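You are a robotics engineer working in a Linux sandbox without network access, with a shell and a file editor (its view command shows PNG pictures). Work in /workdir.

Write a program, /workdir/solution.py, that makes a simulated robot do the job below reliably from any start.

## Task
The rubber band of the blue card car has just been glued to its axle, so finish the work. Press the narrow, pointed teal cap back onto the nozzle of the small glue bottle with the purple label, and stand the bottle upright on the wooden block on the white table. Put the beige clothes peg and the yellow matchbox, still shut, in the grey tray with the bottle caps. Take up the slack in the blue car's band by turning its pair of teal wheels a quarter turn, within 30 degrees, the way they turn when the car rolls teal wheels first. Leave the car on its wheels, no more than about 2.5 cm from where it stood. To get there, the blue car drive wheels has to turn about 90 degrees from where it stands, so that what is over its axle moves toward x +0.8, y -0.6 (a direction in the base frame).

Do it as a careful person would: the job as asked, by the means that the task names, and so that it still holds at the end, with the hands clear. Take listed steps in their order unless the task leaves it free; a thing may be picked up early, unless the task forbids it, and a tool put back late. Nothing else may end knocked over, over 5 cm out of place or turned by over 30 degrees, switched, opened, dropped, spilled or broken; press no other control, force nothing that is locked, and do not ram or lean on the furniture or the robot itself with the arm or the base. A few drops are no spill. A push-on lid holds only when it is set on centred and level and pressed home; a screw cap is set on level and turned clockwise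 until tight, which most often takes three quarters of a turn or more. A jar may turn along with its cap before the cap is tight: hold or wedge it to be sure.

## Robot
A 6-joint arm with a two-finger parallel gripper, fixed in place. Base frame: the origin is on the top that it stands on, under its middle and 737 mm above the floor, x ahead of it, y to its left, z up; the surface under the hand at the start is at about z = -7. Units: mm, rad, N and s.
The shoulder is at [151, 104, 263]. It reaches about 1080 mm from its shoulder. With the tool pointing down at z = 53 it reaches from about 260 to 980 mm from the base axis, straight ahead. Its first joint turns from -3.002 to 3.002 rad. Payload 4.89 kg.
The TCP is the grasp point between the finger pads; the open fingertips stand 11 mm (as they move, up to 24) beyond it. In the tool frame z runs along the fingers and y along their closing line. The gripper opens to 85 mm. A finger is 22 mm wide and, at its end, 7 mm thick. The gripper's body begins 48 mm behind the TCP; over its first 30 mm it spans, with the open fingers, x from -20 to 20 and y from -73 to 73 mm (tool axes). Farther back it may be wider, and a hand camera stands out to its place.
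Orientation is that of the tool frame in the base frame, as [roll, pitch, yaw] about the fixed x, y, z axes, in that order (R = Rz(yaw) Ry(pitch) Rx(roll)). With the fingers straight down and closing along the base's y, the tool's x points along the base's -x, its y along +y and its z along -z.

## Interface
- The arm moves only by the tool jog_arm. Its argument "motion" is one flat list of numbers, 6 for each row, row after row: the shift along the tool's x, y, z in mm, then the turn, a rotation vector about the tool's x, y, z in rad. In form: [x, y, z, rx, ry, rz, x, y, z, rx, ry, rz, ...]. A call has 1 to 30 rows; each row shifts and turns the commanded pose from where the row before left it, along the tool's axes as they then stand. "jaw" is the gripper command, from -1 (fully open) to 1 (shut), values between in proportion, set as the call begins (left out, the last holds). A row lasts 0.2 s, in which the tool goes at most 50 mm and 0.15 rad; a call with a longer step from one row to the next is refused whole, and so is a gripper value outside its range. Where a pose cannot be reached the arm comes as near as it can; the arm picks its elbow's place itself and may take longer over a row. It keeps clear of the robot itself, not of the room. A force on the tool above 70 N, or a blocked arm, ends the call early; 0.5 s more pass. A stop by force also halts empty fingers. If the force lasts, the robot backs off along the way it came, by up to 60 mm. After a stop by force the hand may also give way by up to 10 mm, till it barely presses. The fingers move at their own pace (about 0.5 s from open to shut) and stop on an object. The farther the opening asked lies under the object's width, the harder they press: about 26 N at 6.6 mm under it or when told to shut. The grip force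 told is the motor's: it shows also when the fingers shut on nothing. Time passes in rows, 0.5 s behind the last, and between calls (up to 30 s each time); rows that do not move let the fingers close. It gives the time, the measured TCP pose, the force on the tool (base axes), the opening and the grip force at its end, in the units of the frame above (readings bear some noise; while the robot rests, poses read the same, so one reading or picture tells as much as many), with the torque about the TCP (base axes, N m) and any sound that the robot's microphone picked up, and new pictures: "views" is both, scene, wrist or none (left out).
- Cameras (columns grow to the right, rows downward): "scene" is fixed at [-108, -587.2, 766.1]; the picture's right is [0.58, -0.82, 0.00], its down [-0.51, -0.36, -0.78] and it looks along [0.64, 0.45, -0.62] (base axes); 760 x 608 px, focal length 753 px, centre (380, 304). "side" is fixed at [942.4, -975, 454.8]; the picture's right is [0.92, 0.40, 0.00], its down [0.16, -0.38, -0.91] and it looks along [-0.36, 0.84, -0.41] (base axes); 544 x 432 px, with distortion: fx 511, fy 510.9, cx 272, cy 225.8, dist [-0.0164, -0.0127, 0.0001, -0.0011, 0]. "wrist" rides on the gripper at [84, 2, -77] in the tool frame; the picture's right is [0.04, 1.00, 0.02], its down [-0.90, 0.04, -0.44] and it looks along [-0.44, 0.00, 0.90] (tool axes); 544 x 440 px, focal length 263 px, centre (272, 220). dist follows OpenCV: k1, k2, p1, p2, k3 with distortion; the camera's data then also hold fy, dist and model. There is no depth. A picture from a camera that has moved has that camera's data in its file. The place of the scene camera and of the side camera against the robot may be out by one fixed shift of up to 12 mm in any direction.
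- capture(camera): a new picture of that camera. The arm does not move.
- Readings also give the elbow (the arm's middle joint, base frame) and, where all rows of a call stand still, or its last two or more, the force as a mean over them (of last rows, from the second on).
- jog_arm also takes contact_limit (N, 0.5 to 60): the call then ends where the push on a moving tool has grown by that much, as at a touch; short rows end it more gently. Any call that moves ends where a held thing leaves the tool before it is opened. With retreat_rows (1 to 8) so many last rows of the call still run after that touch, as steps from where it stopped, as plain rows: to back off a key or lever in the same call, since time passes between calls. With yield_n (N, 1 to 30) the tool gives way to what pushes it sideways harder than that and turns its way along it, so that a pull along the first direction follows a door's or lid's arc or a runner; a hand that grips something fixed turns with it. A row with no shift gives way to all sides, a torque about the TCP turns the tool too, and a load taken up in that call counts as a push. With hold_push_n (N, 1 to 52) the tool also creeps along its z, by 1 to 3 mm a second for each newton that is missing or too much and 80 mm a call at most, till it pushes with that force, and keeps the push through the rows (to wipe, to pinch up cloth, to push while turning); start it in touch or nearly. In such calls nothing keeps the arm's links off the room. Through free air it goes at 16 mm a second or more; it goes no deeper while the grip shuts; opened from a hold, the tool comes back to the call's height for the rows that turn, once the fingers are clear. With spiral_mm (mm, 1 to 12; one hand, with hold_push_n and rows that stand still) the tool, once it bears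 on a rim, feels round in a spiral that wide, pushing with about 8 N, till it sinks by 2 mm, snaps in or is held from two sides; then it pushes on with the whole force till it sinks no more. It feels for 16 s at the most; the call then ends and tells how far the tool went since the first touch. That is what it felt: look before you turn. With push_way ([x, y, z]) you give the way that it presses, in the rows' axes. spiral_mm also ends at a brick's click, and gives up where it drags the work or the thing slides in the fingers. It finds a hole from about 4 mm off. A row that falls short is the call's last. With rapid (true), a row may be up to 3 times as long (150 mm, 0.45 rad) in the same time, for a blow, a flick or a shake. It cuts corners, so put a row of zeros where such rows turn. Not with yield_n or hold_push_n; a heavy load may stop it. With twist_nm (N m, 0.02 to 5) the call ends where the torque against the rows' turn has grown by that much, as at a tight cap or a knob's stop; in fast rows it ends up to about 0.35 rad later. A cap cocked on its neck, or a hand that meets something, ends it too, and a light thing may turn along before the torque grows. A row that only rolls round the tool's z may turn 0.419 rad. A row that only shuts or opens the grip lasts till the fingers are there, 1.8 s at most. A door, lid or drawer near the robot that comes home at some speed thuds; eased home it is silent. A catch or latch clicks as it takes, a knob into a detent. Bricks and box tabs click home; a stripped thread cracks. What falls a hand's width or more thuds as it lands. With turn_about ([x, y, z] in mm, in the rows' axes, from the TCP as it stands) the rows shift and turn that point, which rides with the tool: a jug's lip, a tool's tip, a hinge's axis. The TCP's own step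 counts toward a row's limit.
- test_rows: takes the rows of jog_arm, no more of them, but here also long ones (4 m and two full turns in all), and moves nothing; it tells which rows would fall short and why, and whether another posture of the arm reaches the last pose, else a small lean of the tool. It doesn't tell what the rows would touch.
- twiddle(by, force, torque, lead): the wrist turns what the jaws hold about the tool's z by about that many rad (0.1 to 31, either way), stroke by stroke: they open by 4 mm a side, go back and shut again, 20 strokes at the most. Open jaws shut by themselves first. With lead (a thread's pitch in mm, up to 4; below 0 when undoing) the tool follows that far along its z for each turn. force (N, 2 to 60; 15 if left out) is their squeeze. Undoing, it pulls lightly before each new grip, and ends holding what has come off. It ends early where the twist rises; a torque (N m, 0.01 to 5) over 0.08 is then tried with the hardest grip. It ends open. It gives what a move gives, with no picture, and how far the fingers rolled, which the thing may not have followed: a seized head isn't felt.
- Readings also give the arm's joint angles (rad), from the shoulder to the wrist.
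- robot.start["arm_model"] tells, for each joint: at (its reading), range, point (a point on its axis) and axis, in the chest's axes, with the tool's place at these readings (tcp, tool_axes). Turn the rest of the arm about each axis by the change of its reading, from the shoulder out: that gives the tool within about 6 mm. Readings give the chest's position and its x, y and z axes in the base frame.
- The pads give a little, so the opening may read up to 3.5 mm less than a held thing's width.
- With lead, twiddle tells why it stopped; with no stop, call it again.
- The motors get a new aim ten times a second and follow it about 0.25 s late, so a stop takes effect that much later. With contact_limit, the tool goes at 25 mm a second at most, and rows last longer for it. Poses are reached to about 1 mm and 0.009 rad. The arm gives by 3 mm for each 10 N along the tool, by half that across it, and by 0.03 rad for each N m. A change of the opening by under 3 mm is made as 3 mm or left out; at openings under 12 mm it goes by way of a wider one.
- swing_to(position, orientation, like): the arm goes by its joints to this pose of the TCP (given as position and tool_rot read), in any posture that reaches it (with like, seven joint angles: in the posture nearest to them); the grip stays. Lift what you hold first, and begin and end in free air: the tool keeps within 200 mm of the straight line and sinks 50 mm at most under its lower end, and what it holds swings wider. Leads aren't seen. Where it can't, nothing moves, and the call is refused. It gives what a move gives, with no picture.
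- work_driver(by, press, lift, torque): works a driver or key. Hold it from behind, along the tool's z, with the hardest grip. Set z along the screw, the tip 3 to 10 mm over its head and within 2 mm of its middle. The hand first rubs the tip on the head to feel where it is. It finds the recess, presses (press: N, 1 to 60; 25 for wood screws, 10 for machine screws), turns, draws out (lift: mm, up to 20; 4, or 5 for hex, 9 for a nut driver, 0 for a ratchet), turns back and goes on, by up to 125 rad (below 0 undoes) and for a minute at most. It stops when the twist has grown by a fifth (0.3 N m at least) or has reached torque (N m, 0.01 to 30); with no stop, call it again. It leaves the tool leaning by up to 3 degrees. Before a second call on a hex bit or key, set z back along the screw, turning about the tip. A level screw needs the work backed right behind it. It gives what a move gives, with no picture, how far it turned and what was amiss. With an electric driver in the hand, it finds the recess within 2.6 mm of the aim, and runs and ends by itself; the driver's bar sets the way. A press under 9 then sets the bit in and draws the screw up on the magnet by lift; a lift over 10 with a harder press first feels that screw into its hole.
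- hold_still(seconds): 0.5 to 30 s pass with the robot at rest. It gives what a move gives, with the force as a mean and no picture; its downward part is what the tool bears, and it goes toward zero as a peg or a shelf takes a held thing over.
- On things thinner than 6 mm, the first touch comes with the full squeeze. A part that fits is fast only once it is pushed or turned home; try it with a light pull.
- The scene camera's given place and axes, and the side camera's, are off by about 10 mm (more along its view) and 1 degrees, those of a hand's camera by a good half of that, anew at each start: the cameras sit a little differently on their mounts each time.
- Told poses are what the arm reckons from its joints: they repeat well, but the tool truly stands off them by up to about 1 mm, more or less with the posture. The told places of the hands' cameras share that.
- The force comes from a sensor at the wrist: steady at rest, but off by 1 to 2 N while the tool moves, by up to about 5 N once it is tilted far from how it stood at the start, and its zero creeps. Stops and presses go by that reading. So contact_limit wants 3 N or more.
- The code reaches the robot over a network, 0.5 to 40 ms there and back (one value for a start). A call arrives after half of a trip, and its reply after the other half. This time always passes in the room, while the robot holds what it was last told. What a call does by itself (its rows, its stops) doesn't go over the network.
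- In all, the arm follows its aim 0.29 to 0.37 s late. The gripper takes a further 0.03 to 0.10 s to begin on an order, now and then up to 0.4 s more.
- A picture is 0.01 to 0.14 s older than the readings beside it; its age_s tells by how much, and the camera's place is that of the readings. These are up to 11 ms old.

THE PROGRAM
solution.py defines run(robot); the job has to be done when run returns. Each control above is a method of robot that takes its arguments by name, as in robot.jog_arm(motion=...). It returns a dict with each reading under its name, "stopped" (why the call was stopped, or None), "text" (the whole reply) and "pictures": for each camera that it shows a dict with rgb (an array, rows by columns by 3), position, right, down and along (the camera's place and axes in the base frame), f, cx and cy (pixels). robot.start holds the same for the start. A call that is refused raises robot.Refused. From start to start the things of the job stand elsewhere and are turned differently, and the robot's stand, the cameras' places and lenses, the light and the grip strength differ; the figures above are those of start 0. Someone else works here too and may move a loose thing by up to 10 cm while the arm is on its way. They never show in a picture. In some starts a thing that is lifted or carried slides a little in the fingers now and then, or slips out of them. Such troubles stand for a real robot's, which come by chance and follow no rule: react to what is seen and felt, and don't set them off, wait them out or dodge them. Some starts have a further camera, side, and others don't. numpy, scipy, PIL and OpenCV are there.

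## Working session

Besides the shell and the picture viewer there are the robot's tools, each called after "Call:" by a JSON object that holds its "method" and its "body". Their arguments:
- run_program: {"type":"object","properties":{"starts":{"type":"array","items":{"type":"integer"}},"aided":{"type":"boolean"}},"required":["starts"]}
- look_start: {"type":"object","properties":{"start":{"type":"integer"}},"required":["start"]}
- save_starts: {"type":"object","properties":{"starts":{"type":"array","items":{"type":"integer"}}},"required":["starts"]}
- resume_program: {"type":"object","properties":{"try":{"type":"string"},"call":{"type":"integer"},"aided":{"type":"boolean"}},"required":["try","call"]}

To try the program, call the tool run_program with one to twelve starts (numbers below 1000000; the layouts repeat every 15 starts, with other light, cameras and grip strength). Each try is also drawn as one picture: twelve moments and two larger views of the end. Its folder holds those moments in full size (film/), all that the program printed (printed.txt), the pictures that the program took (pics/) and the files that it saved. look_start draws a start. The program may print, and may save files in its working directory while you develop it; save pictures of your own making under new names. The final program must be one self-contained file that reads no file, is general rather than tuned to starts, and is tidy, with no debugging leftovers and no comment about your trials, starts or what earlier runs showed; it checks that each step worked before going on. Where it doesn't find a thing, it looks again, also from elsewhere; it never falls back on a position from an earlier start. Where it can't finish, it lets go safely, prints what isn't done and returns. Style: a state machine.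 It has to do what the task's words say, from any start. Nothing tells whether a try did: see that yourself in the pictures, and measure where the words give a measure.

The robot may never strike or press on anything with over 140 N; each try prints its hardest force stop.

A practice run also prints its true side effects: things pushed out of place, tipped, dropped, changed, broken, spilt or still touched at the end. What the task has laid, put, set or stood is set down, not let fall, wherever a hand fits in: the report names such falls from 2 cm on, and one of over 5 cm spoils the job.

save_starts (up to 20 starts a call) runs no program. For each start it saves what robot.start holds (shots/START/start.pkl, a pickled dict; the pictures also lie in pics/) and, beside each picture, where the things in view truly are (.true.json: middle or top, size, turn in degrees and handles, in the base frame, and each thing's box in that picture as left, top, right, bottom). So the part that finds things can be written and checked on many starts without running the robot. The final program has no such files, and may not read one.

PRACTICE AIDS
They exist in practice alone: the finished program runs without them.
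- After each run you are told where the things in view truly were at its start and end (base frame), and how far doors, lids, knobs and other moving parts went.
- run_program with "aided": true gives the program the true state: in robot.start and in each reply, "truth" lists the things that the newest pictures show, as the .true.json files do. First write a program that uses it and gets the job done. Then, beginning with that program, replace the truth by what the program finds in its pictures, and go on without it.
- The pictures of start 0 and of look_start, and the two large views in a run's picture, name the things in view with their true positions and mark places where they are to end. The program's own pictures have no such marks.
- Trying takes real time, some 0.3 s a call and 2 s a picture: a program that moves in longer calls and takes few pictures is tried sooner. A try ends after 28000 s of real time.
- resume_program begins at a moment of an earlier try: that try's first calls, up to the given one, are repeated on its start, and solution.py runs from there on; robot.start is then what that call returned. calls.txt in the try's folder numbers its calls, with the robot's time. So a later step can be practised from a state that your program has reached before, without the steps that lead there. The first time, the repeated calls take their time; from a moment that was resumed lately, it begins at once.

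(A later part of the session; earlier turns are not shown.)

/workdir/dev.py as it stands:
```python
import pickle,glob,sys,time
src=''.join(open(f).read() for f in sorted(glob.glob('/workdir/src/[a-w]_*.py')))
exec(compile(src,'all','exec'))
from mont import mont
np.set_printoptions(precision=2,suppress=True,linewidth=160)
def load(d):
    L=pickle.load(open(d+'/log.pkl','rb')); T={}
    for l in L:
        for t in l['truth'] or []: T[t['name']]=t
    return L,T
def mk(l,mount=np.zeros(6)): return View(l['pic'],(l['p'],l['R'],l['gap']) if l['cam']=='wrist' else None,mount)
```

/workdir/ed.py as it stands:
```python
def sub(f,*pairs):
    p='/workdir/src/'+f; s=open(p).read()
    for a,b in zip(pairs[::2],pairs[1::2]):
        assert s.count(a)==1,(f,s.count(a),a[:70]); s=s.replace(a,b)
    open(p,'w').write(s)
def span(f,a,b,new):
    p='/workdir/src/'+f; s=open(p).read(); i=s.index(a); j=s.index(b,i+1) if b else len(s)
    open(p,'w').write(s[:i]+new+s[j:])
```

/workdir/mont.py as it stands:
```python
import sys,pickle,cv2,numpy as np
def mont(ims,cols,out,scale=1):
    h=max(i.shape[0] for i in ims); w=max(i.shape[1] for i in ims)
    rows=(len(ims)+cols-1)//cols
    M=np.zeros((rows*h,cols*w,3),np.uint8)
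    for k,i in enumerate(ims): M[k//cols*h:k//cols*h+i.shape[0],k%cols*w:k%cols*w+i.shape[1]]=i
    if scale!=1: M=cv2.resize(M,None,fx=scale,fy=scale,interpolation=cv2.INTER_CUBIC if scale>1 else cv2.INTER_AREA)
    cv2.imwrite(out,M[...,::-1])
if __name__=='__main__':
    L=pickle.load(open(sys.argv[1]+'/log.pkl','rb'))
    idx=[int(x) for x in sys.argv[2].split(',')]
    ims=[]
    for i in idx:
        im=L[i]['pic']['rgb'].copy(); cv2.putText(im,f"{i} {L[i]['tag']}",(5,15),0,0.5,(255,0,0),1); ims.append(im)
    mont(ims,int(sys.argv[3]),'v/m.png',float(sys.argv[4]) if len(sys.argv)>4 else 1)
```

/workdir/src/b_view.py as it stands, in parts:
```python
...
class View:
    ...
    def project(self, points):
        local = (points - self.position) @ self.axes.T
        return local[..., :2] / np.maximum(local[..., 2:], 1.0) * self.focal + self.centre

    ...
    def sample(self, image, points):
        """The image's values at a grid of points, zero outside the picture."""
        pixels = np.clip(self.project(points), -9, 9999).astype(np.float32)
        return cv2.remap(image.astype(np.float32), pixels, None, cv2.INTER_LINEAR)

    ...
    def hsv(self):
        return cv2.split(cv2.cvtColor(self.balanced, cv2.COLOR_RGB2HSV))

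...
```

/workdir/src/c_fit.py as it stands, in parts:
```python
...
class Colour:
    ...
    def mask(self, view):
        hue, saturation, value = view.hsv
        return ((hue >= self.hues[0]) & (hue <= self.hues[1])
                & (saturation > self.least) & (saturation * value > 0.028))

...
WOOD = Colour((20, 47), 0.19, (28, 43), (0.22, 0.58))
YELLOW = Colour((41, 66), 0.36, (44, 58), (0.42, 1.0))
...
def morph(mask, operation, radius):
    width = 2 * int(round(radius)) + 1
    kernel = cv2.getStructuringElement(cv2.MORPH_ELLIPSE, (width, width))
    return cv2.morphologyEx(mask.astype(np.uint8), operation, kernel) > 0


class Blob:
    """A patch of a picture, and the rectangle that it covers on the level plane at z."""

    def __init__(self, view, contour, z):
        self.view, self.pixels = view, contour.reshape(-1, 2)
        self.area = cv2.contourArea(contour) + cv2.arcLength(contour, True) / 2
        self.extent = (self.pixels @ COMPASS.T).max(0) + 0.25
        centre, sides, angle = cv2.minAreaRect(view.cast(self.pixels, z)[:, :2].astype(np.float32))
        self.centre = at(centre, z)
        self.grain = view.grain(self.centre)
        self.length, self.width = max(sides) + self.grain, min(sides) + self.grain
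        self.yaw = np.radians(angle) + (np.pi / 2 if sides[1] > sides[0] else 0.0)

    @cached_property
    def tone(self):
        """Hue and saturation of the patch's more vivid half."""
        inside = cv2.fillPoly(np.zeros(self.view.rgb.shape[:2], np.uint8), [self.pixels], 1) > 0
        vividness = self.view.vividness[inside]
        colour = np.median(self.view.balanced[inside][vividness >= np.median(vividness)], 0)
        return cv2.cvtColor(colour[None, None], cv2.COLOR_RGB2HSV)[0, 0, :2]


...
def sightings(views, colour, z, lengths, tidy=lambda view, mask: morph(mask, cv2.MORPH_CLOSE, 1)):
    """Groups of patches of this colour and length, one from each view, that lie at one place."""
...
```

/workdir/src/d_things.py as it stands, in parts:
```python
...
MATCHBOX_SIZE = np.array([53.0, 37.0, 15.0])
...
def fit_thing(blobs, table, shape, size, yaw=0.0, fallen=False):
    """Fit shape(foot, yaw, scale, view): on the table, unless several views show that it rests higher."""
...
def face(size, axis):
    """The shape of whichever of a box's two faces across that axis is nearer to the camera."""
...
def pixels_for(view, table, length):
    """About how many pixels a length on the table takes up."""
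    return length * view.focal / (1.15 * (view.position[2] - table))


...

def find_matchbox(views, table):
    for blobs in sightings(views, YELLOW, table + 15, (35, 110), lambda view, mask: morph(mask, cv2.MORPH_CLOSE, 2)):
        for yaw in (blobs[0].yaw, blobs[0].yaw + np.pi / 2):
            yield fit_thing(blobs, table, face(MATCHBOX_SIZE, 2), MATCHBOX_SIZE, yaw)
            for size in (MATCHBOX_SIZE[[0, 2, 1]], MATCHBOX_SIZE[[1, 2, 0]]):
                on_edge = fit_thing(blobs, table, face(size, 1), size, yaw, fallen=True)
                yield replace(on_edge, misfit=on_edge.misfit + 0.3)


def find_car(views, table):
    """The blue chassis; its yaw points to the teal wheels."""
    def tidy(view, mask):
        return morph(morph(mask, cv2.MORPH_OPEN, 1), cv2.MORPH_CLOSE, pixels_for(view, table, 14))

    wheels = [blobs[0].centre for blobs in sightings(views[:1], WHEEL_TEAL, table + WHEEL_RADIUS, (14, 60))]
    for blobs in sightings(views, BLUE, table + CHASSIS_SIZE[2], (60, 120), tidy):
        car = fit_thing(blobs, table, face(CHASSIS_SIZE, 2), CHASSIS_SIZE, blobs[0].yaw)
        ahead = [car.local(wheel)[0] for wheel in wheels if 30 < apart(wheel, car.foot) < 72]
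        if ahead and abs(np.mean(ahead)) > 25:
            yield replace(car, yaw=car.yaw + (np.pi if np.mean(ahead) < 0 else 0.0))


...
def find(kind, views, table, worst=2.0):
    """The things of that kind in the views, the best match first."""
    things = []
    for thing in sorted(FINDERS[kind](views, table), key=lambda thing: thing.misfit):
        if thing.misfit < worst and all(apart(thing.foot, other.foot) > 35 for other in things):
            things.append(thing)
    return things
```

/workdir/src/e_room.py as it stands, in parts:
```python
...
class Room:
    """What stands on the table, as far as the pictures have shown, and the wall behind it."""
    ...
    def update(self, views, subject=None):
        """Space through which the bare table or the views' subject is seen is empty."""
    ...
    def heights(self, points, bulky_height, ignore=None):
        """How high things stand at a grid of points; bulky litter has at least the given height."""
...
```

View /workdir/start0/pics/000_scene.png

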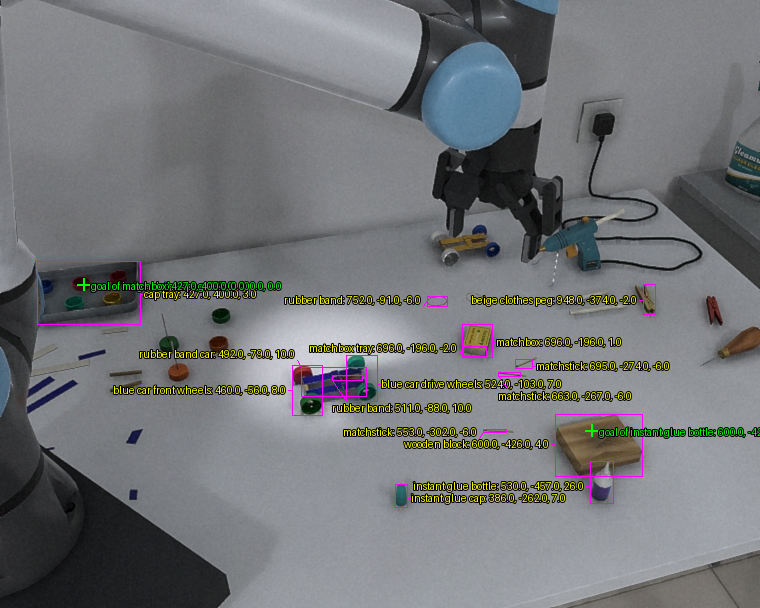

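```bash
cd /workdir && cut -c1-260 runs/011_start1/printed.txt | head -40; echo; grep -v "confirm_unmoved\|inspect(tray.*T(\| grasp(" runs/011_start0/printed.txt | cut -c1-150 | head -70
```

```text
[0] survey()
  [44|10] touch_down(P([ 354.2 -166.9   20.3] y-53 p0.00)) -> 0.80 at [ 354.8 -166.4   21.1] F[-0.3 -0.1  0.2] g0.0 
  [46|10] feel_table() -> -3.20
  [65|12] inspect(tray, [331.2 380.   -3.2]) -> T([322.5 386.2  -3.2] y-63 s0.917 m0.99 w114.6)
[65] seat_cap()
  [80|14] inspect(block, [ 510.  -430.8   -3.2]) -> T([ 505.2 -427.    -3.2] y137 s0.919 m0.74 w63.4)
MOVE P([ 195.6 -358.2  199.4] y4 p0.55) P([ 215.3 -346.3  193.8] y-9 p0.55) t: 90.6
position: [215.3, -346.3, 193.8]
tool_rot: [3.138, 0.546, 2.977]
ft_force: [2.0, -0.2, -0.4]
moment: [0.07, 0.22, -0.02]
finger_gap: 85.1
grasp_force: 0.0
joint angles: [-1.897, -0.202, 0.0, 2.527, 2.224, 1.033, -1.761]
elbow: [94.0, 78.9, 679.1]
out of reach, approached as far as the arm can: row 1 (row 1: the arm would meet the robot's body; short by 12.0 mm and 0.122 rad)
joints allow a turn about the tool's z of: [4.712, -1.222]
chest position: [0.2, 0.1, 262.7]
chest axes: [[1.0, 0.0, 0.0], [0.0, 1.0, 0.0], [0.0, 0.0, 1.0]]
Could not set the cap on the nozzle: the arm did not get where it was sent
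[91] let_go()
[92] seat_cap()
  [100|17] inspect(block, [ 505.2 -427.    -3.2]) -> T([ 505.  -427.    -3.2] y138 s0.918 m0.76 w63.4)
MOVE P([ 195.6 -358.2  199.4] y4 p0.55) P([ 215.4 -347.8  193.9] y-10 p0.55) t: 110.1
position: [215.4, -347.8, 193.9]
tool_rot: [3.134, 0.552, 2.969]
ft_force: [1.5, -0.2, -0.2]
moment: [0.05, 0.17, -0.02]
finger_gap: 85.1
grasp_force: 0.1
joint angles: [-1.899, -0.197, 0.0, 2.527, 2.225, 1.028, -1.758]
elbow: [92.9, 77.1, 680.0]
out of reach, approached as far as the arm can: row 1 (row 1: the arm would meet the robot's body; short by 12.0 mm and 0.122 rad)
joints allow a turn about the tool's z of: [0.175, -1.222]
chest position: [0.2, 0.1, 262.7]
chest axes: [[1.0, 0.0, 0.0], [0.0, 1.0, 0.0], [0.0, 0.0, 1.0]]
Could not set the cap on the nozzle: the arm did not get where it was sent
[110] let_go()
[111] seat_cap()
  [119|20] inspect(block, [ 505.  -427.    -3.2]) -> T([ 505.2 -427.    -3.2] y138 s0.921 m0.75 w63.6)

[0] survey()
  [46|10] touch_down(P([ 429.4 -165.8   20.3] y-43 p0.00)) -> -2.80 at [ 429.3 -166.2   17.5] F[ 0.  -0.4  0.9] g0.0 
  [48|10] feel_table() -> -6.80
[67] seat_cap()
  [82|14] inspect(block, [ 584.  -408.1   -6.8]) -> T([ 600.  -425.5   -6.8] y141 s0.952 m0.69 w65.7)
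  [89|16] inspect(bottle, [ 527.  -471.7   -6.8]) -> T([ 530.6 -458.1   -6.5] y0 s0.967 m0.93 w21.3)
  [97|18] inspect(cap, [ 376.9 -275.    -6.8]) -> T([ 386.7 -261.7   -6.8] y0 s0.934 m0.52 w14.9)
  [97|18] plan_grasp -> (P([ 385.5 -259.6   22.3] y-60 p0.10), 34.95, 14.95)
  [117|21] inspect(bottle, [ 530.6 -458.1   -6.5]) -> T([ 530.8 -458.4   -6.5] y0 s0.959 m0.78 w21.1)
  [128|21] touch_down(P([ 529.1 -455.9   63.6] y-56 p0.10)) -> 4.46 at [ 529.4 -456.7   68.1] F[-0.6  0.   0.3] g14.3 
[136|21] touch_down(P([ 530.8 -458.4   90.5] y-56 p0.00)) -> 1.18 at [ 530.7 -458.1   91.7] F[-0.7  0.6  0.7] g0.0 
[158|21] press_cap() -> State.STAND_BOTTLE at [ 531.  -458.   131.4] F[-0.7  0.3 -0.4] g0.0 ['heard: snap']
[158] stand_bottle()
  [165|23] inspect(block, [ 600.  -425.5   -6.8]) -> T([ 599.9 -425.2   -6.8] y141 s0.955 m0.65 w65.9)
  [172|25] inspect(bottle, [ 530.8 -458.4   -6.5]) -> T([ 531.5 -459.6   -6.5] y0 s0.963 m0.79 w21.2)
  [172|25] plan_grasp -> (P([ 531.5 -459.6   31.4] y-105 p-0.00), 41.18, 21.18)
  [193|27] touch_down(P([ 600.  -425.2   51.9] y-49 p0.00)) -> 0.76 at [ 600.5 -424.8   52.7] F[-0.1 -0.2  0.4] g21.1 
[197] stand_bottle()
  [203|29] inspect(block, [ 599.9 -425.2   -6.8]) -> T([ 600.1 -425.7   -6.8] y141 s0.955 m0.56 w65.9)
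  [210|31] inspect(bottle, [ 600.5 -424.8   15. ]) -> T([ 599.6 -424.2   17. ] y0 s0.930 m0.78 w20.5)
[210] stow(peg)
  [222|33] spot_in_tray(L(matchbox g35.4)) -> ([454.3 378.2  -2.8], 0.96, -1.70)
  [237|33] push(T([446.3 337.7  -2.8] y0 s0.957 m0.00 w28.7), [-5. -7.  0.], [454.3 378.2  -2.8]) -> None
  [248|33] push(T([492.3 379.7  -2.8] y0 s0.957 m0.00 w28.7), [11.  2.  0.], [454.3 378.2  -2.8]) -> None
  [259|33] push(T([405.3 381.7  -2.8] y0 s0.957 m0.00 w28.7), [-3. -2.  0.], [454.3 378.2  -2.8]) -> None
  [269|33] push(T([445.3 417.7  -2.8] y0 s0.957 m0.00 w28.7), [-4.  8.  0.], [454.3 378.2  -2.8]) -> None
  [277|35] spot_in_tray(L(matchbox g35.4)) -> ([452.8 380.8  -2.8], 0.96, 7.49)
  [295|37] inspect(peg, [ 938.9 -351.1   -6.8]) -> T([ 945.8 -369.6   -6.8] y-145 s0.928 m0.70 w13.5)
  [295|37] plan_grasp -> (P([ 928.  -377.    22.3] y0 p0.30), 49.35, 13.45)
  [311] set_aside()
    [325|38] touch_down(P([ 429.7 -196.    22.5] y30 p0.31)) -> -0.16 at [ 429.8 -196.4   22.3] F[-0.2 -0.3 -0.2] g13.9 
  [335|40] inspect(peg, [ 445.5 -187.2   -7. ]) -> T([ 448.3 -185.1   -6.8] y-150 s0.945 m0.67 w13.7)
  [335|40] plan_grasp -> (P([ 444.  -187.6   20.1] y30 p-0.00), 31.70, 13.70)
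Could not put the peg in the tray: the peg has moved
[340] let_go()
[342] stow(peg)
  [353|43] spot_in_tray(L(matchbox g35.4)) -> ([452.6 380.9  -2.8], 0.96, 7.09)
  [368|45] inspect(peg, [ 448.3 -185.1   -6.8]) -> T([ 401.5 -146.8   -6.8] y-165 s0.953 m0.56 w13.8)
  [375|47] inspect(peg, [ 401.5 -146.8   -6.8]) -> T([ 401.4 -146.9   -6.8] y-165 s0.945 m0.62 w13.7)
  [375|47] plan_grasp -> (P([ 396.5 -148.2   20.1] y-165 p-0.00), 31.70, 13.70)
  [387|48] spot_in_tray(L(peg g15.0)) -> ([403.1 415.4  -2.8], 2.40, 3.89)
  [410|49] touch_down(P([399.3 418.9  24.2] y138 p-0.00)) -> -0.22 at [399.1 418.9  24. ] F[-0.2 -0.2  0.8] g15.0 
[412] stow(peg)
[420] stow(matchbox)
  [426|53] spot_in_tray(L(matchbox g35.4)) -> ([457.1 374.8  -2.8], 0.31, 5.10)
  [441|55] inspect(matchbox, [ 695.9 -194.9   -6.8]) -> T([ 696.3 -194.9   -6.9] y19 s0.956 m0.70 w35.4)
  [441|55] plan_grasp -> (P([ 696.3 -194.9   19. ] y19 p-0.00), 53.36, 35.36)
  [454|56] spot_in_tray(L(matchbox g35.7)) -> ([457.1 376.3  -2.8], 0.31, 5.89)
  [472|57] touch_down(P([457.3 376.4  23.7] y18 p-0.01)) -> -0.08 at [457.1 376.   23.6] F[-0.2 -0.1  1.2] g35.7 
[475] stow(matchbox)
  [482|59] spot_in_tray(L(matchbox g35.4)) -> ([398.6 416.   -2.8], 0.83, -5.10)
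  [493|59] push(T([402.1 380.   -2.8] y0 s0.957 m0.00 w28.7), [  3. -13.   0.], [398.6 416.   -2.8]) -> None
  [500|59] push(T([359.1 418.   -2.8] y0 s0.957 m0.00 w28.7), [-10.   0.   0.], [398.6 416.   -2.8]) -> None
  [507|59] push(T([441.1 429.   -2.8] y0 s0.957 m0.00 w28.7), [6. 4. 0.], [398.6 416.   -2.8]) -> None
  [514|59] push(T([404.1 460.   -2.8] y0 s0.957 m0.00 w28.7), [0. 8. 0.], [398.6 416.   -2.8]) -> None
  [522|61] spot_in_tray(L(matchbox g35.4)) -> ([396.  413.   -2.8], 0.83, -5.10)
  [534|61] push(T([402.5 380.   -2.8] y0 s0.957 m0.00 w28.7), [  0. -16.   0.], [396.  413.   -2.8]) -> None
  [542|61] push(T([358.5 419.   -2.8] y0 s0.957 m0.00 w28.7), [-12.  -2.   0.], [396.  413.   -2.8]) -> None
  [548|61] push(T([440.5 429.   -2.8] y0 s0.957 m0.00 w28.7), [4. 1. 0.], [396.  413.   -2.8]) -> None
  [555|61] push(T([404.5 461.   -2.8] y0 s0.957 m0.00 w28.7), [1. 3. 0.], [396.  413.   -2.8]) -> None
  [563|63] spot_in_tray(L(matchbox g35.4)) -> ([399.  418.9  -2.8], 0.83, -5.10)
  [575|63] push(T([403.5 379.9  -2.8] y0 s0.957 m0.00 w28.7), [  2. -10.   0.], [399.  418.9  -2.8]) -> None
  [582|63] push(T([358.5 417.9  -2.8] y0 s0.957 m0.00 w28.7), [-9.  3.  0.], [399.  418.9  -2.8]) -> None
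  [589|63] push(T([440.5 428.9  -2.8] y0 s0.957 m0.00 w28.7), [9. 2. 0.], [399.  418.9  -2.8]) -> None
  [596|63] push(T([404.5 460.9  -2.8] y0 s0.957 m0.00 w28.7), [4. 9. 0.], [399.  418.9  -2.8]) -> None
  [604|65] spot_in_tray(L(matchbox g35.4)) -> ([398.9 419.   -2.8], 0.83, -5.10)
  [615|67] inspect(matchbox, [456.9 375.9  -2.9]) -> None
Could not put the matchbox in the tray: the matchbox is nowhere to be seen
[664] let_go()
[665] stow(matchbox)
```

```bash
cd /workdir && cat tab.py; python3 tab.py 2>&1 | head -40
```

```text
import json,pickle,glob,sys
import numpy as np
for s in range(20):
    d=pickle.load(open(f'shots/{s}/start.pkl','rb'))
    T={}
    for f in glob.glob(f'shots/{s}/pics/*.true.json'):
        for t in json.load(open(f))['things']: T[t['name']]=t
    print(s,d['position'],d['tool_rot'],d['joint angles'],list(d['pictures']),d['pictures']['scene']['position'],d['pictures']['wrist']['f'])
    print('   ',' | '.join(f"{n[-6:]} {[int(x) for x in T[n]['centre']]} {[int(x) for x in T[n]['size']]} {int(T[n]['yaw'])}"+(f" tilt{T[n]['tilt']}" if T[n]['tilt'] else '') for n in ['instant glue bottle','instant glue cap','wooden block','beige clothes peg','matchbox','cap tray','rubber band car'] if n in T).replace(', ',','), T['matchbox']['foot_top_z'], T.get('wooden block top',{}).get('top'))
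0 [563.6, -263.5, 280.4] [3.141, 0.0, 3.142] [-0.721, 0.218, 0.0, 1.759, 1.979, 1.571, -0.719] ['scene', 'wrist', 'side'] [-108.  -587.2  766.1] 263.4
    bottle [530,-457,26] [21,21,65] 66 | ue cap [386,-262,7] [17,17,28] -79 |  block [600,-426,4] [86,67,21] -40 | es peg [948,-374,-2] [68,8,10] -146 | tchbox [696,-196,1] [51,36,14] -161 | p tray [427,400,3] [192,125,19] 137 | nd car [492,-79,10] [85,45,8] -40 [-7.0, 8.0] [600.0, -426.0, 15.0]
1 [480.2, 43.5, 346.4] [3.141, 0.0, -3.142] [-0.22, -0.19, 0.0, 1.998, 1.808, 1.571, -0.22] ['scene', 'wrist', 'side'] [1177.7 -915.1  875.4] 234.0
    bottle [329,-340,29] [20,20,63] -114 | es peg [533,-129,2] [62,8,9] -169 | tchbox [711,-437,4] [49,34,14] 16 | p tray [323,388,7] [186,121,19] 117 | nd car [419,-87,13] [82,43,8] -43 [-3.0, 11.0] [505.0, -427.0, 18.0]
2 [441.6, -466.1, 272.2] [3.141, 0.0, -3.14] [-1.108, 0.304, 0.0, 1.672, 1.977, 1.571, -1.11] ['scene', 'wrist', 'side'] [ 806.7 -737.7  802.2] 219.7
    bottle [330,-398,26] [21,20,64] 92 | ue cap [437,-358,7] [16,16,27] -95 |  block [631,-528,4] [84,66,21] -42 | es peg [620,-383,-2] [64,8,9] 19 | tchbox [655,-252,1] [50,35,14] 122 | p tray [487,292,3] [188,122,19] -37 | nd car [542,-184,9] [83,44,8] -42 [-6.0, 8.0] [631.0, -528.0, 14.0]
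3 [558.5, -276.9, 267.9] [-3.142, 0.0, 3.141] [-0.744, 0.236, 0.0, 1.773, 2.009, 1.571, -0.744] ['scene', 'wrist', 'side'] [1393.2  225.9 1242.9] 250.2
    bottle [591,-150,33] [23,23,72] 2 | ue cap [657,-18,13] [18,18,31] -10 | es peg [1012,411,2] [74,9,11] -53 | tchbox [820,264,5] [56,39,16] 58 | p tray [277,581,8] [213,139,21] -16 [-3.0, 13.0] [961.0, -50.0, 21.0]
4 [576.5, -51.5, 296.7] [-3.14, 0.0, -3.142] [-0.36, 0.091, 0.0, 1.868, 1.958, 1.571, -0.36] ['scene', 'wrist', 'side'] [1051.4    3.9  845.9] 222.6
    bottle [694,131,27] [24,23,73] -143 | ue cap [600,151,7] [18,18,31] -52 | es peg [877,504,-4] [73,9,10] 99 | tchbox [675,346,-1] [57,40,16] 1 | p tray [182,666,2] [214,139,21] -171 [-9.0, 7.0] [891.0, 183.0, 15.0]
5 [385.2, 260.4, 281.8] [3.141, 0.0, -3.14] [0.347, -0.15, 0.0, 2.14, 1.99, 1.571, 0.347] ['scene', 'wrist', 'side'] [ 208.9 -538.5  724.6] 235.6
    bottle [661,-112,31] [20,20,63] 93 | es peg [751,49,5] [69,9,10] -174 | tchbox [964,144,7] [49,34,14] -43 | p tray [194,519,9] [185,120,18] -14 | nd car [526,180,15] [81,43,8] -5 [0.0, 14.0] [801.0, -35.0, 20.0]
6 [457.9, 112.3, 333.4] [-3.142, 0.0, -3.141] [-0.054, -0.206, 0.0, 2.044, 1.838, 1.571, -0.054] ['scene', 'wrist', 'side'] [1169.3  351.7  951.2] 267.2
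    bottle [466,-95,28] [23,22,70] -95 | ue cap [518,23,8] [18,18,30] -52 | es peg [856,406,-2] [71,9,10] 60 | tchbox [988,147,1] [55,38,16] -138 | p tray [79,580,3] [207,134,21] 172 | nd car [494,231,10] [91,48,9] -4 [-7.0, 9.0] [805.0, -6.0, 16.0]
7 [451.1, 3.5, 282.5] [-3.141, -0.002, -3.141] [-0.34, -0.22, 0.0, 2.194, 1.972, 1.571, -0.34] ['scene', 'wrist', 'side'] [1304.6  444.   683.5] 215.8
    bottle [526,106,35] [23,22,71] -11 | ue cap [592,55,15] [18,18,30] -38 | es peg [923,136,5] [75,9,11] -117 | tchbox [851,293,7] [55,39,16] 89 | p tray [238,614,10] [209,136,21] 158 | nd car [566,266,17] [92,49,9] -1 [0.0, 15.0] [890.0, 42.0, 23.0]
8 [255.6, 367.7, 259.1] [3.141, 0.0, 3.14] [0.756, -0.122, 0.0, 2.18, 2.058, 1.573, 0.756] ['scene', 'wrist', 'side'] [1034.5 -396.   665. ] 246.0
    bottle [683,-105,34] [23,22,70] 8 | es peg [755,283,5] [76,9,11] 114 | tchbox [900,195,7] [54,38,15] -135 | p tray [272,630,10] [206,134,21] -4 [-1.0, 15.0] [901.0, 56.0, 22.0]
9 [516.9, -132.0, 261.1] [-3.141, 0.001, 3.142] [-0.567, 0.024, 0.0, 2.039, 2.063, 1.569, -0.567] ['scene', 'wrist', 'side'] [ 146.8 -660.6  792.9] 258.8
    bottle [418,-420,32] [21,20,65] 46 | es peg [628,-260,5] [68,8,10] -108 | tchbox [491,-140,7] [50,35,14] -103 | p tray [282,407,9] [190,124,19] 145 | nd car [409,-30,16] [84,44,8] -38 [0.0, 14.0] [523.0, -370.0, 21.0]
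10 [321.4, 295.6, 242.3] [3.14, 0.0, 3.14] [0.499, -0.159, 0.0, 2.26, 2.103, 1.571, 0.501] ['scene', 'wrist', 'side'] [1158.   -90.   834.5] 267.2
    bottle [682,-74,23] [21,21,65] 37 | es peg [862,203,-5] [73,9,10] 81 | tchbox [969,157,-3] [51,36,14] 161 | p tray [254,563,0] [192,125,19] 5 [-10.0, 5.0] [860.0, 80.0, 11.0]
11 [417.1, 123.2, 272.1] [3.142, 0.0, 3.141] [-0.031, -0.248, 0.0, 2.241, 1.993, 1.571, -0.031] ['scene', 'wrist', 'side'] [1490.4  -86.   984.6] 228.8
    bottle [535,107,30] [23,23,72] 133 | ue cap [636,20,10] [18,18,31] 52 | es peg [918,259,0] [74,9,11] -147 | tchbox [900,338,2] [56,39,16] -95 | p tray [262,633,5] [210,137,21] -9 | nd car [606,244,12] [93,49,9] -4 [-6.0, 10.0] [924.0, 6.0, 18.0]
12 [543.4, -342.8, 327.8] [3.141, -0.002, 3.141] [-0.845, 0.237, 0.0, 1.607, 1.845, 1.571, -0.845] ['scene', 'wrist', 'side'] [1414.3   59.9  701.8] 236.4
    bottle [465,38,25] [21,21,66] 66 | es peg [699,201,-3] [67,8,10] 100 | tchbox [998,128,0] [51,36,14] -165 | p tray [212,514,2] [193,125,19] 166 [-8.0, 7.0] [845.0, -55.0, 14.0]
13 [594.8, -180.8, 351.2] [-3.141, 0.0, 3.141] [-0.565, 0.159, 0.0, 1.642, 1.801, 1.571, -0.565] ['scene', 'wrist', 'side'] [1458.   -28.2  993.2] 254.0
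    bottle [740,120,34] [23,23,72] -98 | ue cap [571,57,13] [18,18,31] 30 | es peg [832,262,3] [74,9,11] 167 | tchbox [754,418,6] [56,39,16] 147 | p tray [168,587,8] [213,138,21] 18 [-2.0, 14.0] [876.0, 94.0, 21.0]
14 [577.8, -100.7, 318.1] [-3.142, 0.0, 3.141] [-0.449, 0.093, 0.0, 1.806, 1.897, 1.571, -0.449] ['scene', 'wrist', 'side'] [1145.3  -15.7  936.8] 243.3
    bottle [510,117,29] [23,23,72] -137 | ue cap [636,78,8] [18,18,31] -36 | es peg [728,374,-3] [71,9,10] -118 | tchbox [1021,224,0] [56,39,16] 53 | p tray [28,575,3] [213,139,21] -86 [-8.0, 8.0] [919.0, 103.0, 16.0]
15 [396.6, -299.6, 293.7] [-3.141, 0.0, -3.14] [-1.03, -0.073, 0.0, 2.04, 1.965, 1.571, -1.03] ['scene', 'wrist', 'side'] [1107.5 -441.9  926. ] 258.9
    bottle [531,-457,26] [21,21,65] 66 | ue cap [387,-262,7] [17,17,28] -79 |  block [600,-426,4] [86,67,21] -40 | es peg [948,-373,-2] [68,8,10] -146 | tchbox [696,-196,1] [51,36,14] -161 | p tray [427,400,3] [192,125,19] 137 | nd car [492,-79,10] [85,45,8] -40 [-7.0, 8.0] [600.0, -426.0, 15.0]
16 [373.4, -267.0, 250.5] [3.14, 0.0, -3.141] [-1.038, -0.122, 0.0, 2.206, 2.082, 1.571, -1.037] ['scene', 'wrist', 'side'] [  836.4 -1133.    840.2] 260.4
    bottle [329,-340,29] [20,20,63] -114 | ue cap [323,-243,11] [16,16,27] -95 |  block [505,-427,7] [84,65,20] -43 | es peg [533,-129,2] [62,8,9] -169 | tchbox [711,-437,4] [49,34,14] 16 | p tray [323,388,7] [186,121,19] 117 | nd car [419,-87,13] [82,43,8] -43 [-3.0, 11.0] [505.0, -427.0, 18.0]
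17 [489.7, -59.7, 299.0] [-3.141, 0.0, 3.14] [-0.452, -0.122, 0.0, 2.07, 1.946, 1.571, -0.452] ['scene', 'wrist', 'side'] [1151.4 -639.4  596.7] 259.6
    bottle [330,-398,26] [21,20,64] 92 | es peg [620,-383,-2] [64,8,9] 19 | tchbox [655,-252,1] [50,35,14] 122 | p tray [487,292,3] [188,122,19] -37 | nd car [542,-184,9] [83,44,8] -42 [-6.0, 8.0] [631.0, -528.0, 14.0]
18 [413.6, -136.3, 256.7] [3.141, 0.0, -3.14] [-0.73, -0.225, 0.0, 2.269, 2.044, 1.571, -0.73] ['scene', 'wrist', 'side'] [1214.4  216.4  919.2] 237.3
    bottle [591,-150,33] [23,23,72] 2 | ue cap [657,-18,13] [18,18,31] -10 | es peg [1012,411,2] [74,9,11] -53 | tchbox [820,264,5] [56,39,16] 58 | p tray [277,581,8] [213,139,21] -16 [-3.0, 13.0] [961.0, -50.0, 21.0]
19 [276.0, 529.6, 340.6] [3.142, 0.0, -3.142] [0.948, 0.182, 0.0, 1.644, 1.826, 1.571, 0.948] ['scene', 'wrist', 'side'] [1340.4  172.8 1103.3] 261.2
    bottle [694,131,27] [24,23,73] -143 | es peg [877,504,-4] [73,9,10] 99 | tchbox [675,346,-1] [57,40,16] 1 | p tray [182,666,2] [214,139,21] -171 [-9.0, 7.0] [891.0, 183.0, 15.0]
```

```bash
cd /workdir
cat > t_in.py <<'E'
from dev import *
ims=[]
for d,idx in (('runs/011_start0',(57,58)),('runs/011_start3',None)):
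    L,T=load(d); m=np.load(d+'/mount.npy')
    if idx is None: idx=[i for i,l in enumerate(L) if l['tag']=='tray'][-2:]
    for i in idx:
        v=mk(L[i],m); c=v.project(np.array(T['cap tray']['centre'],float)).astype(int)
        s=np.s_[max(c[1]-90,0):c[1]+90,max(c[0]-120,0):c[0]+120]
        im=np.clip(v.balanced*200,0,255).astype(np.uint8)
        mk_=np.dstack([YELLOW.mask(v),WOOD.mask(v),v.hsv[2]>0.6]).astype(np.uint8)*255
        ims+= [im[s],mk_[s]]
mont(ims,4,'v/t.png',1.8)
E
python3 t_in.py
```

```text
(no output)
```

View /workdir/v/t.png

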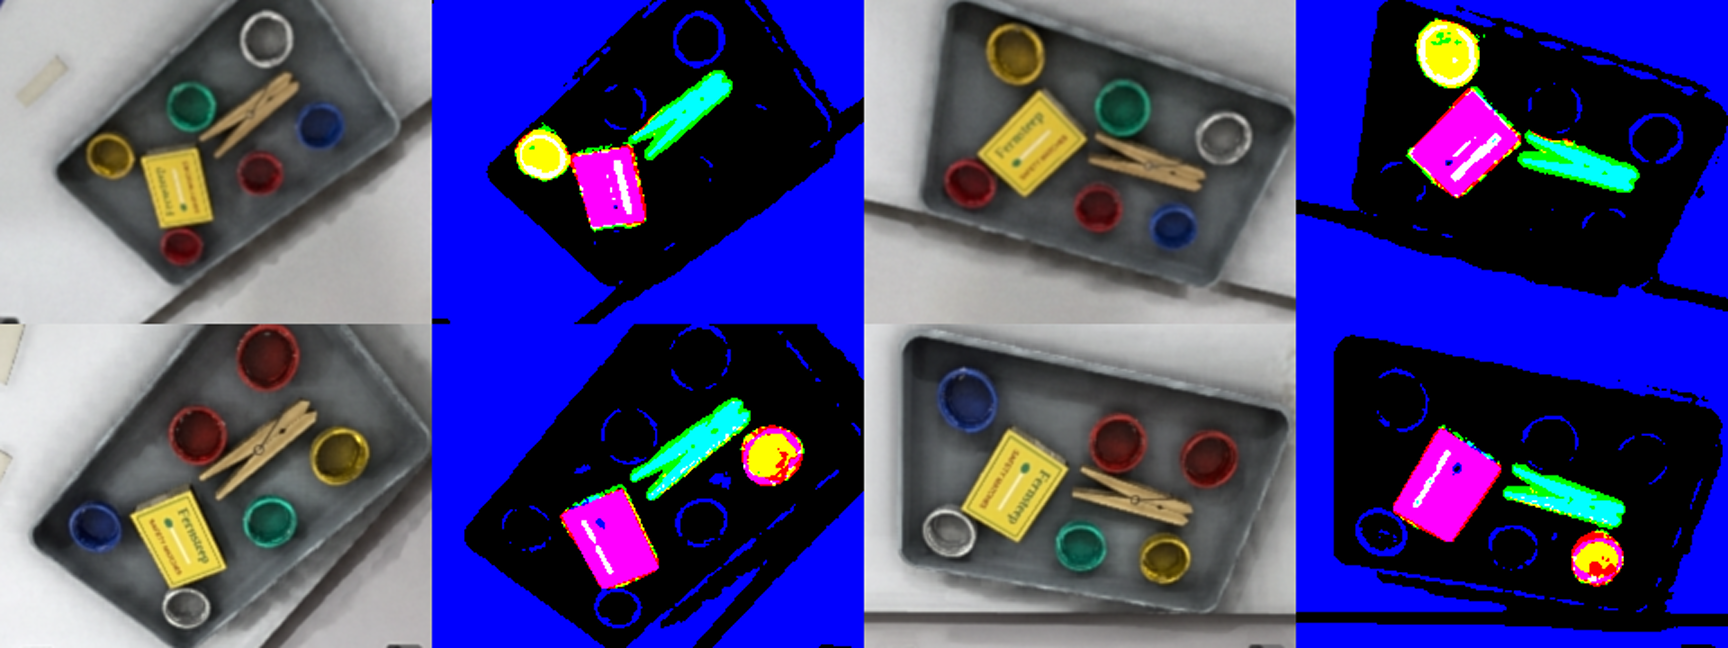

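```bash
cd /workdir && python3 - <<'E'
from ed import *
sub('c_fit.py','''class Blob:
''','''def split(mask, radius):
    """Cut a mask apart wherever a disc of that radius does not pass."""
    cores, _ = ndimage.label(morph(ndimage.binary_fill_holes(mask), cv2.MORPH_ERODE, radius))
    distance, nearest = ndimage.distance_transform_edt(cores == 0, return_indices=True)
    owner = cores[tuple(nearest)] * (distance < 1.5 * radius + 1)
    return mask & (owner > 0) & (ndimage.minimum_filter(owner, 3) == ndimage.maximum_filter(owner, 3))


class Blob:
''')
span('d_things.py','def find_matchbox','def find_car','''def find_matchbox(views, table):
    def whole(view, mask):
        return morph(mask, cv2.MORPH_CLOSE, 2)

    def without_neighbours(view, mask):
        return split(morph(morph(mask, cv2.MORPH_CLOSE, 1), cv2.MORPH_OPEN, 1), pixels_for(view, table, 11))

    for tidy in (whole, without_neighbours):
        for blobs in sightings(views, YELLOW, table + 15, (35, 110), tidy):
            for yaw in (blobs[0].yaw, blobs[0].yaw + np.pi / 2):
                yield fit_thing(blobs, table, face(MATCHBOX_SIZE, 2), MATCHBOX_SIZE, yaw)
                for size in (MATCHBOX_SIZE[[0, 2, 1]], MATCHBOX_SIZE[[1, 2, 0]]):
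                    on_edge = fit_thing(blobs, table, face(size, 1), size, yaw, fallen=True)
                    yield replace(on_edge, misfit=on_edge.misfit + 0.3)


''')
E
cat > t_in.py <<'E'
from dev import *
for d in sys.argv[1:]:
    L,T=load(d); m=np.load(d+'/mount.npy'); z=pickle.load(open(d+'/room.pkl','rb'))['table']
    idx=[i for i,l in enumerate(L) if l['tag']=='tray']
    for a,b in list(zip(idx[::2],idx[1::2]))[3:9]:
        V=[mk(L[a],m),mk(L[b],m)]
        print(d[5:],a,[(k,f.foot.round(1).tolist(),round(f.misfit,2),f.fallen) for k in ('peg','matchbox') for f in find(k,V,z+4,3)])
E
python3 t_in.py runs/011_start0 runs/011_start3
cat > t_h.py <<'E'
from dev import *
ims=[]
for d in sys.argv[1:]:
    L,T=load(d); m=np.load(d+'/mount.npy'); R=pickle.load(open(d+'/room.pkl','rb'))
    V=[mk(l,m) for l in L[:10]]
    room=Room(R['hub'],R['table']); t=time.time(); room.update(V); h=room.heights(room.grid,30.); print(time.time()-t)
    W=[v.sample(v.clear,room.grid)/np.linalg.norm(room.grid-v.position,axis=-1)**8*(v.position[2])**6 for v in V]
    k=np.argmax(W,0); P=np.stack([v.sample(v.balanced,room.grid) for v in V]); plan=np.take_along_axis(P,k[None,...,None],0)[0]
    s=np.s_[30:-30,30:-30]
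    ims+=[np.clip(plan*190,0,255).astype(np.uint8)[s][::-1],cv2.applyColorMap(np.clip(h*1.5,0,255).astype(np.uint8),cv2.COLORMAP_JET)[...,::-1][s][::-1]]
mont(ims,2,'v/t.png',1.5)
E
python3 t_h.py runs/011_start0 runs/011_start3
```

```text
011_start0 41 []
011_start0 49 [('peg', [402.8, 416.5, -2.8], 0.64, False)]
011_start0 51 [('peg', [402.7, 416.5, -2.8], 0.61, False)]
011_start0 57 [('peg', [403.6, 415.5, -2.7], 1.04, False), ('matchbox', [456.3, 376.8, -2.9], 0.87, False)]
011_start0 59 [('peg', [403.5, 416.3, -2.8], 0.58, False), ('matchbox', [456.0, 376.9, -2.9], 0.87, False)]
011_start0 61 [('peg', [405.5, 416.3, -2.8], 0.87, False), ('matchbox', [456.0, 375.7, -2.8], 1.9, False)]
011_start3 41 []
011_start3 49 [('peg', [245.6, 590.8, 0.7], 1.04, False)]
011_start3 51 [('peg', [245.7, 590.6, 0.7], 0.85, False)]
011_start3 57 [('peg', [246.4, 591.2, 0.8], 1.17, False), ('matchbox', [317.1, 574.5, 0.7], 0.93, False)]
1.79646635055542
1.7127685546875
```

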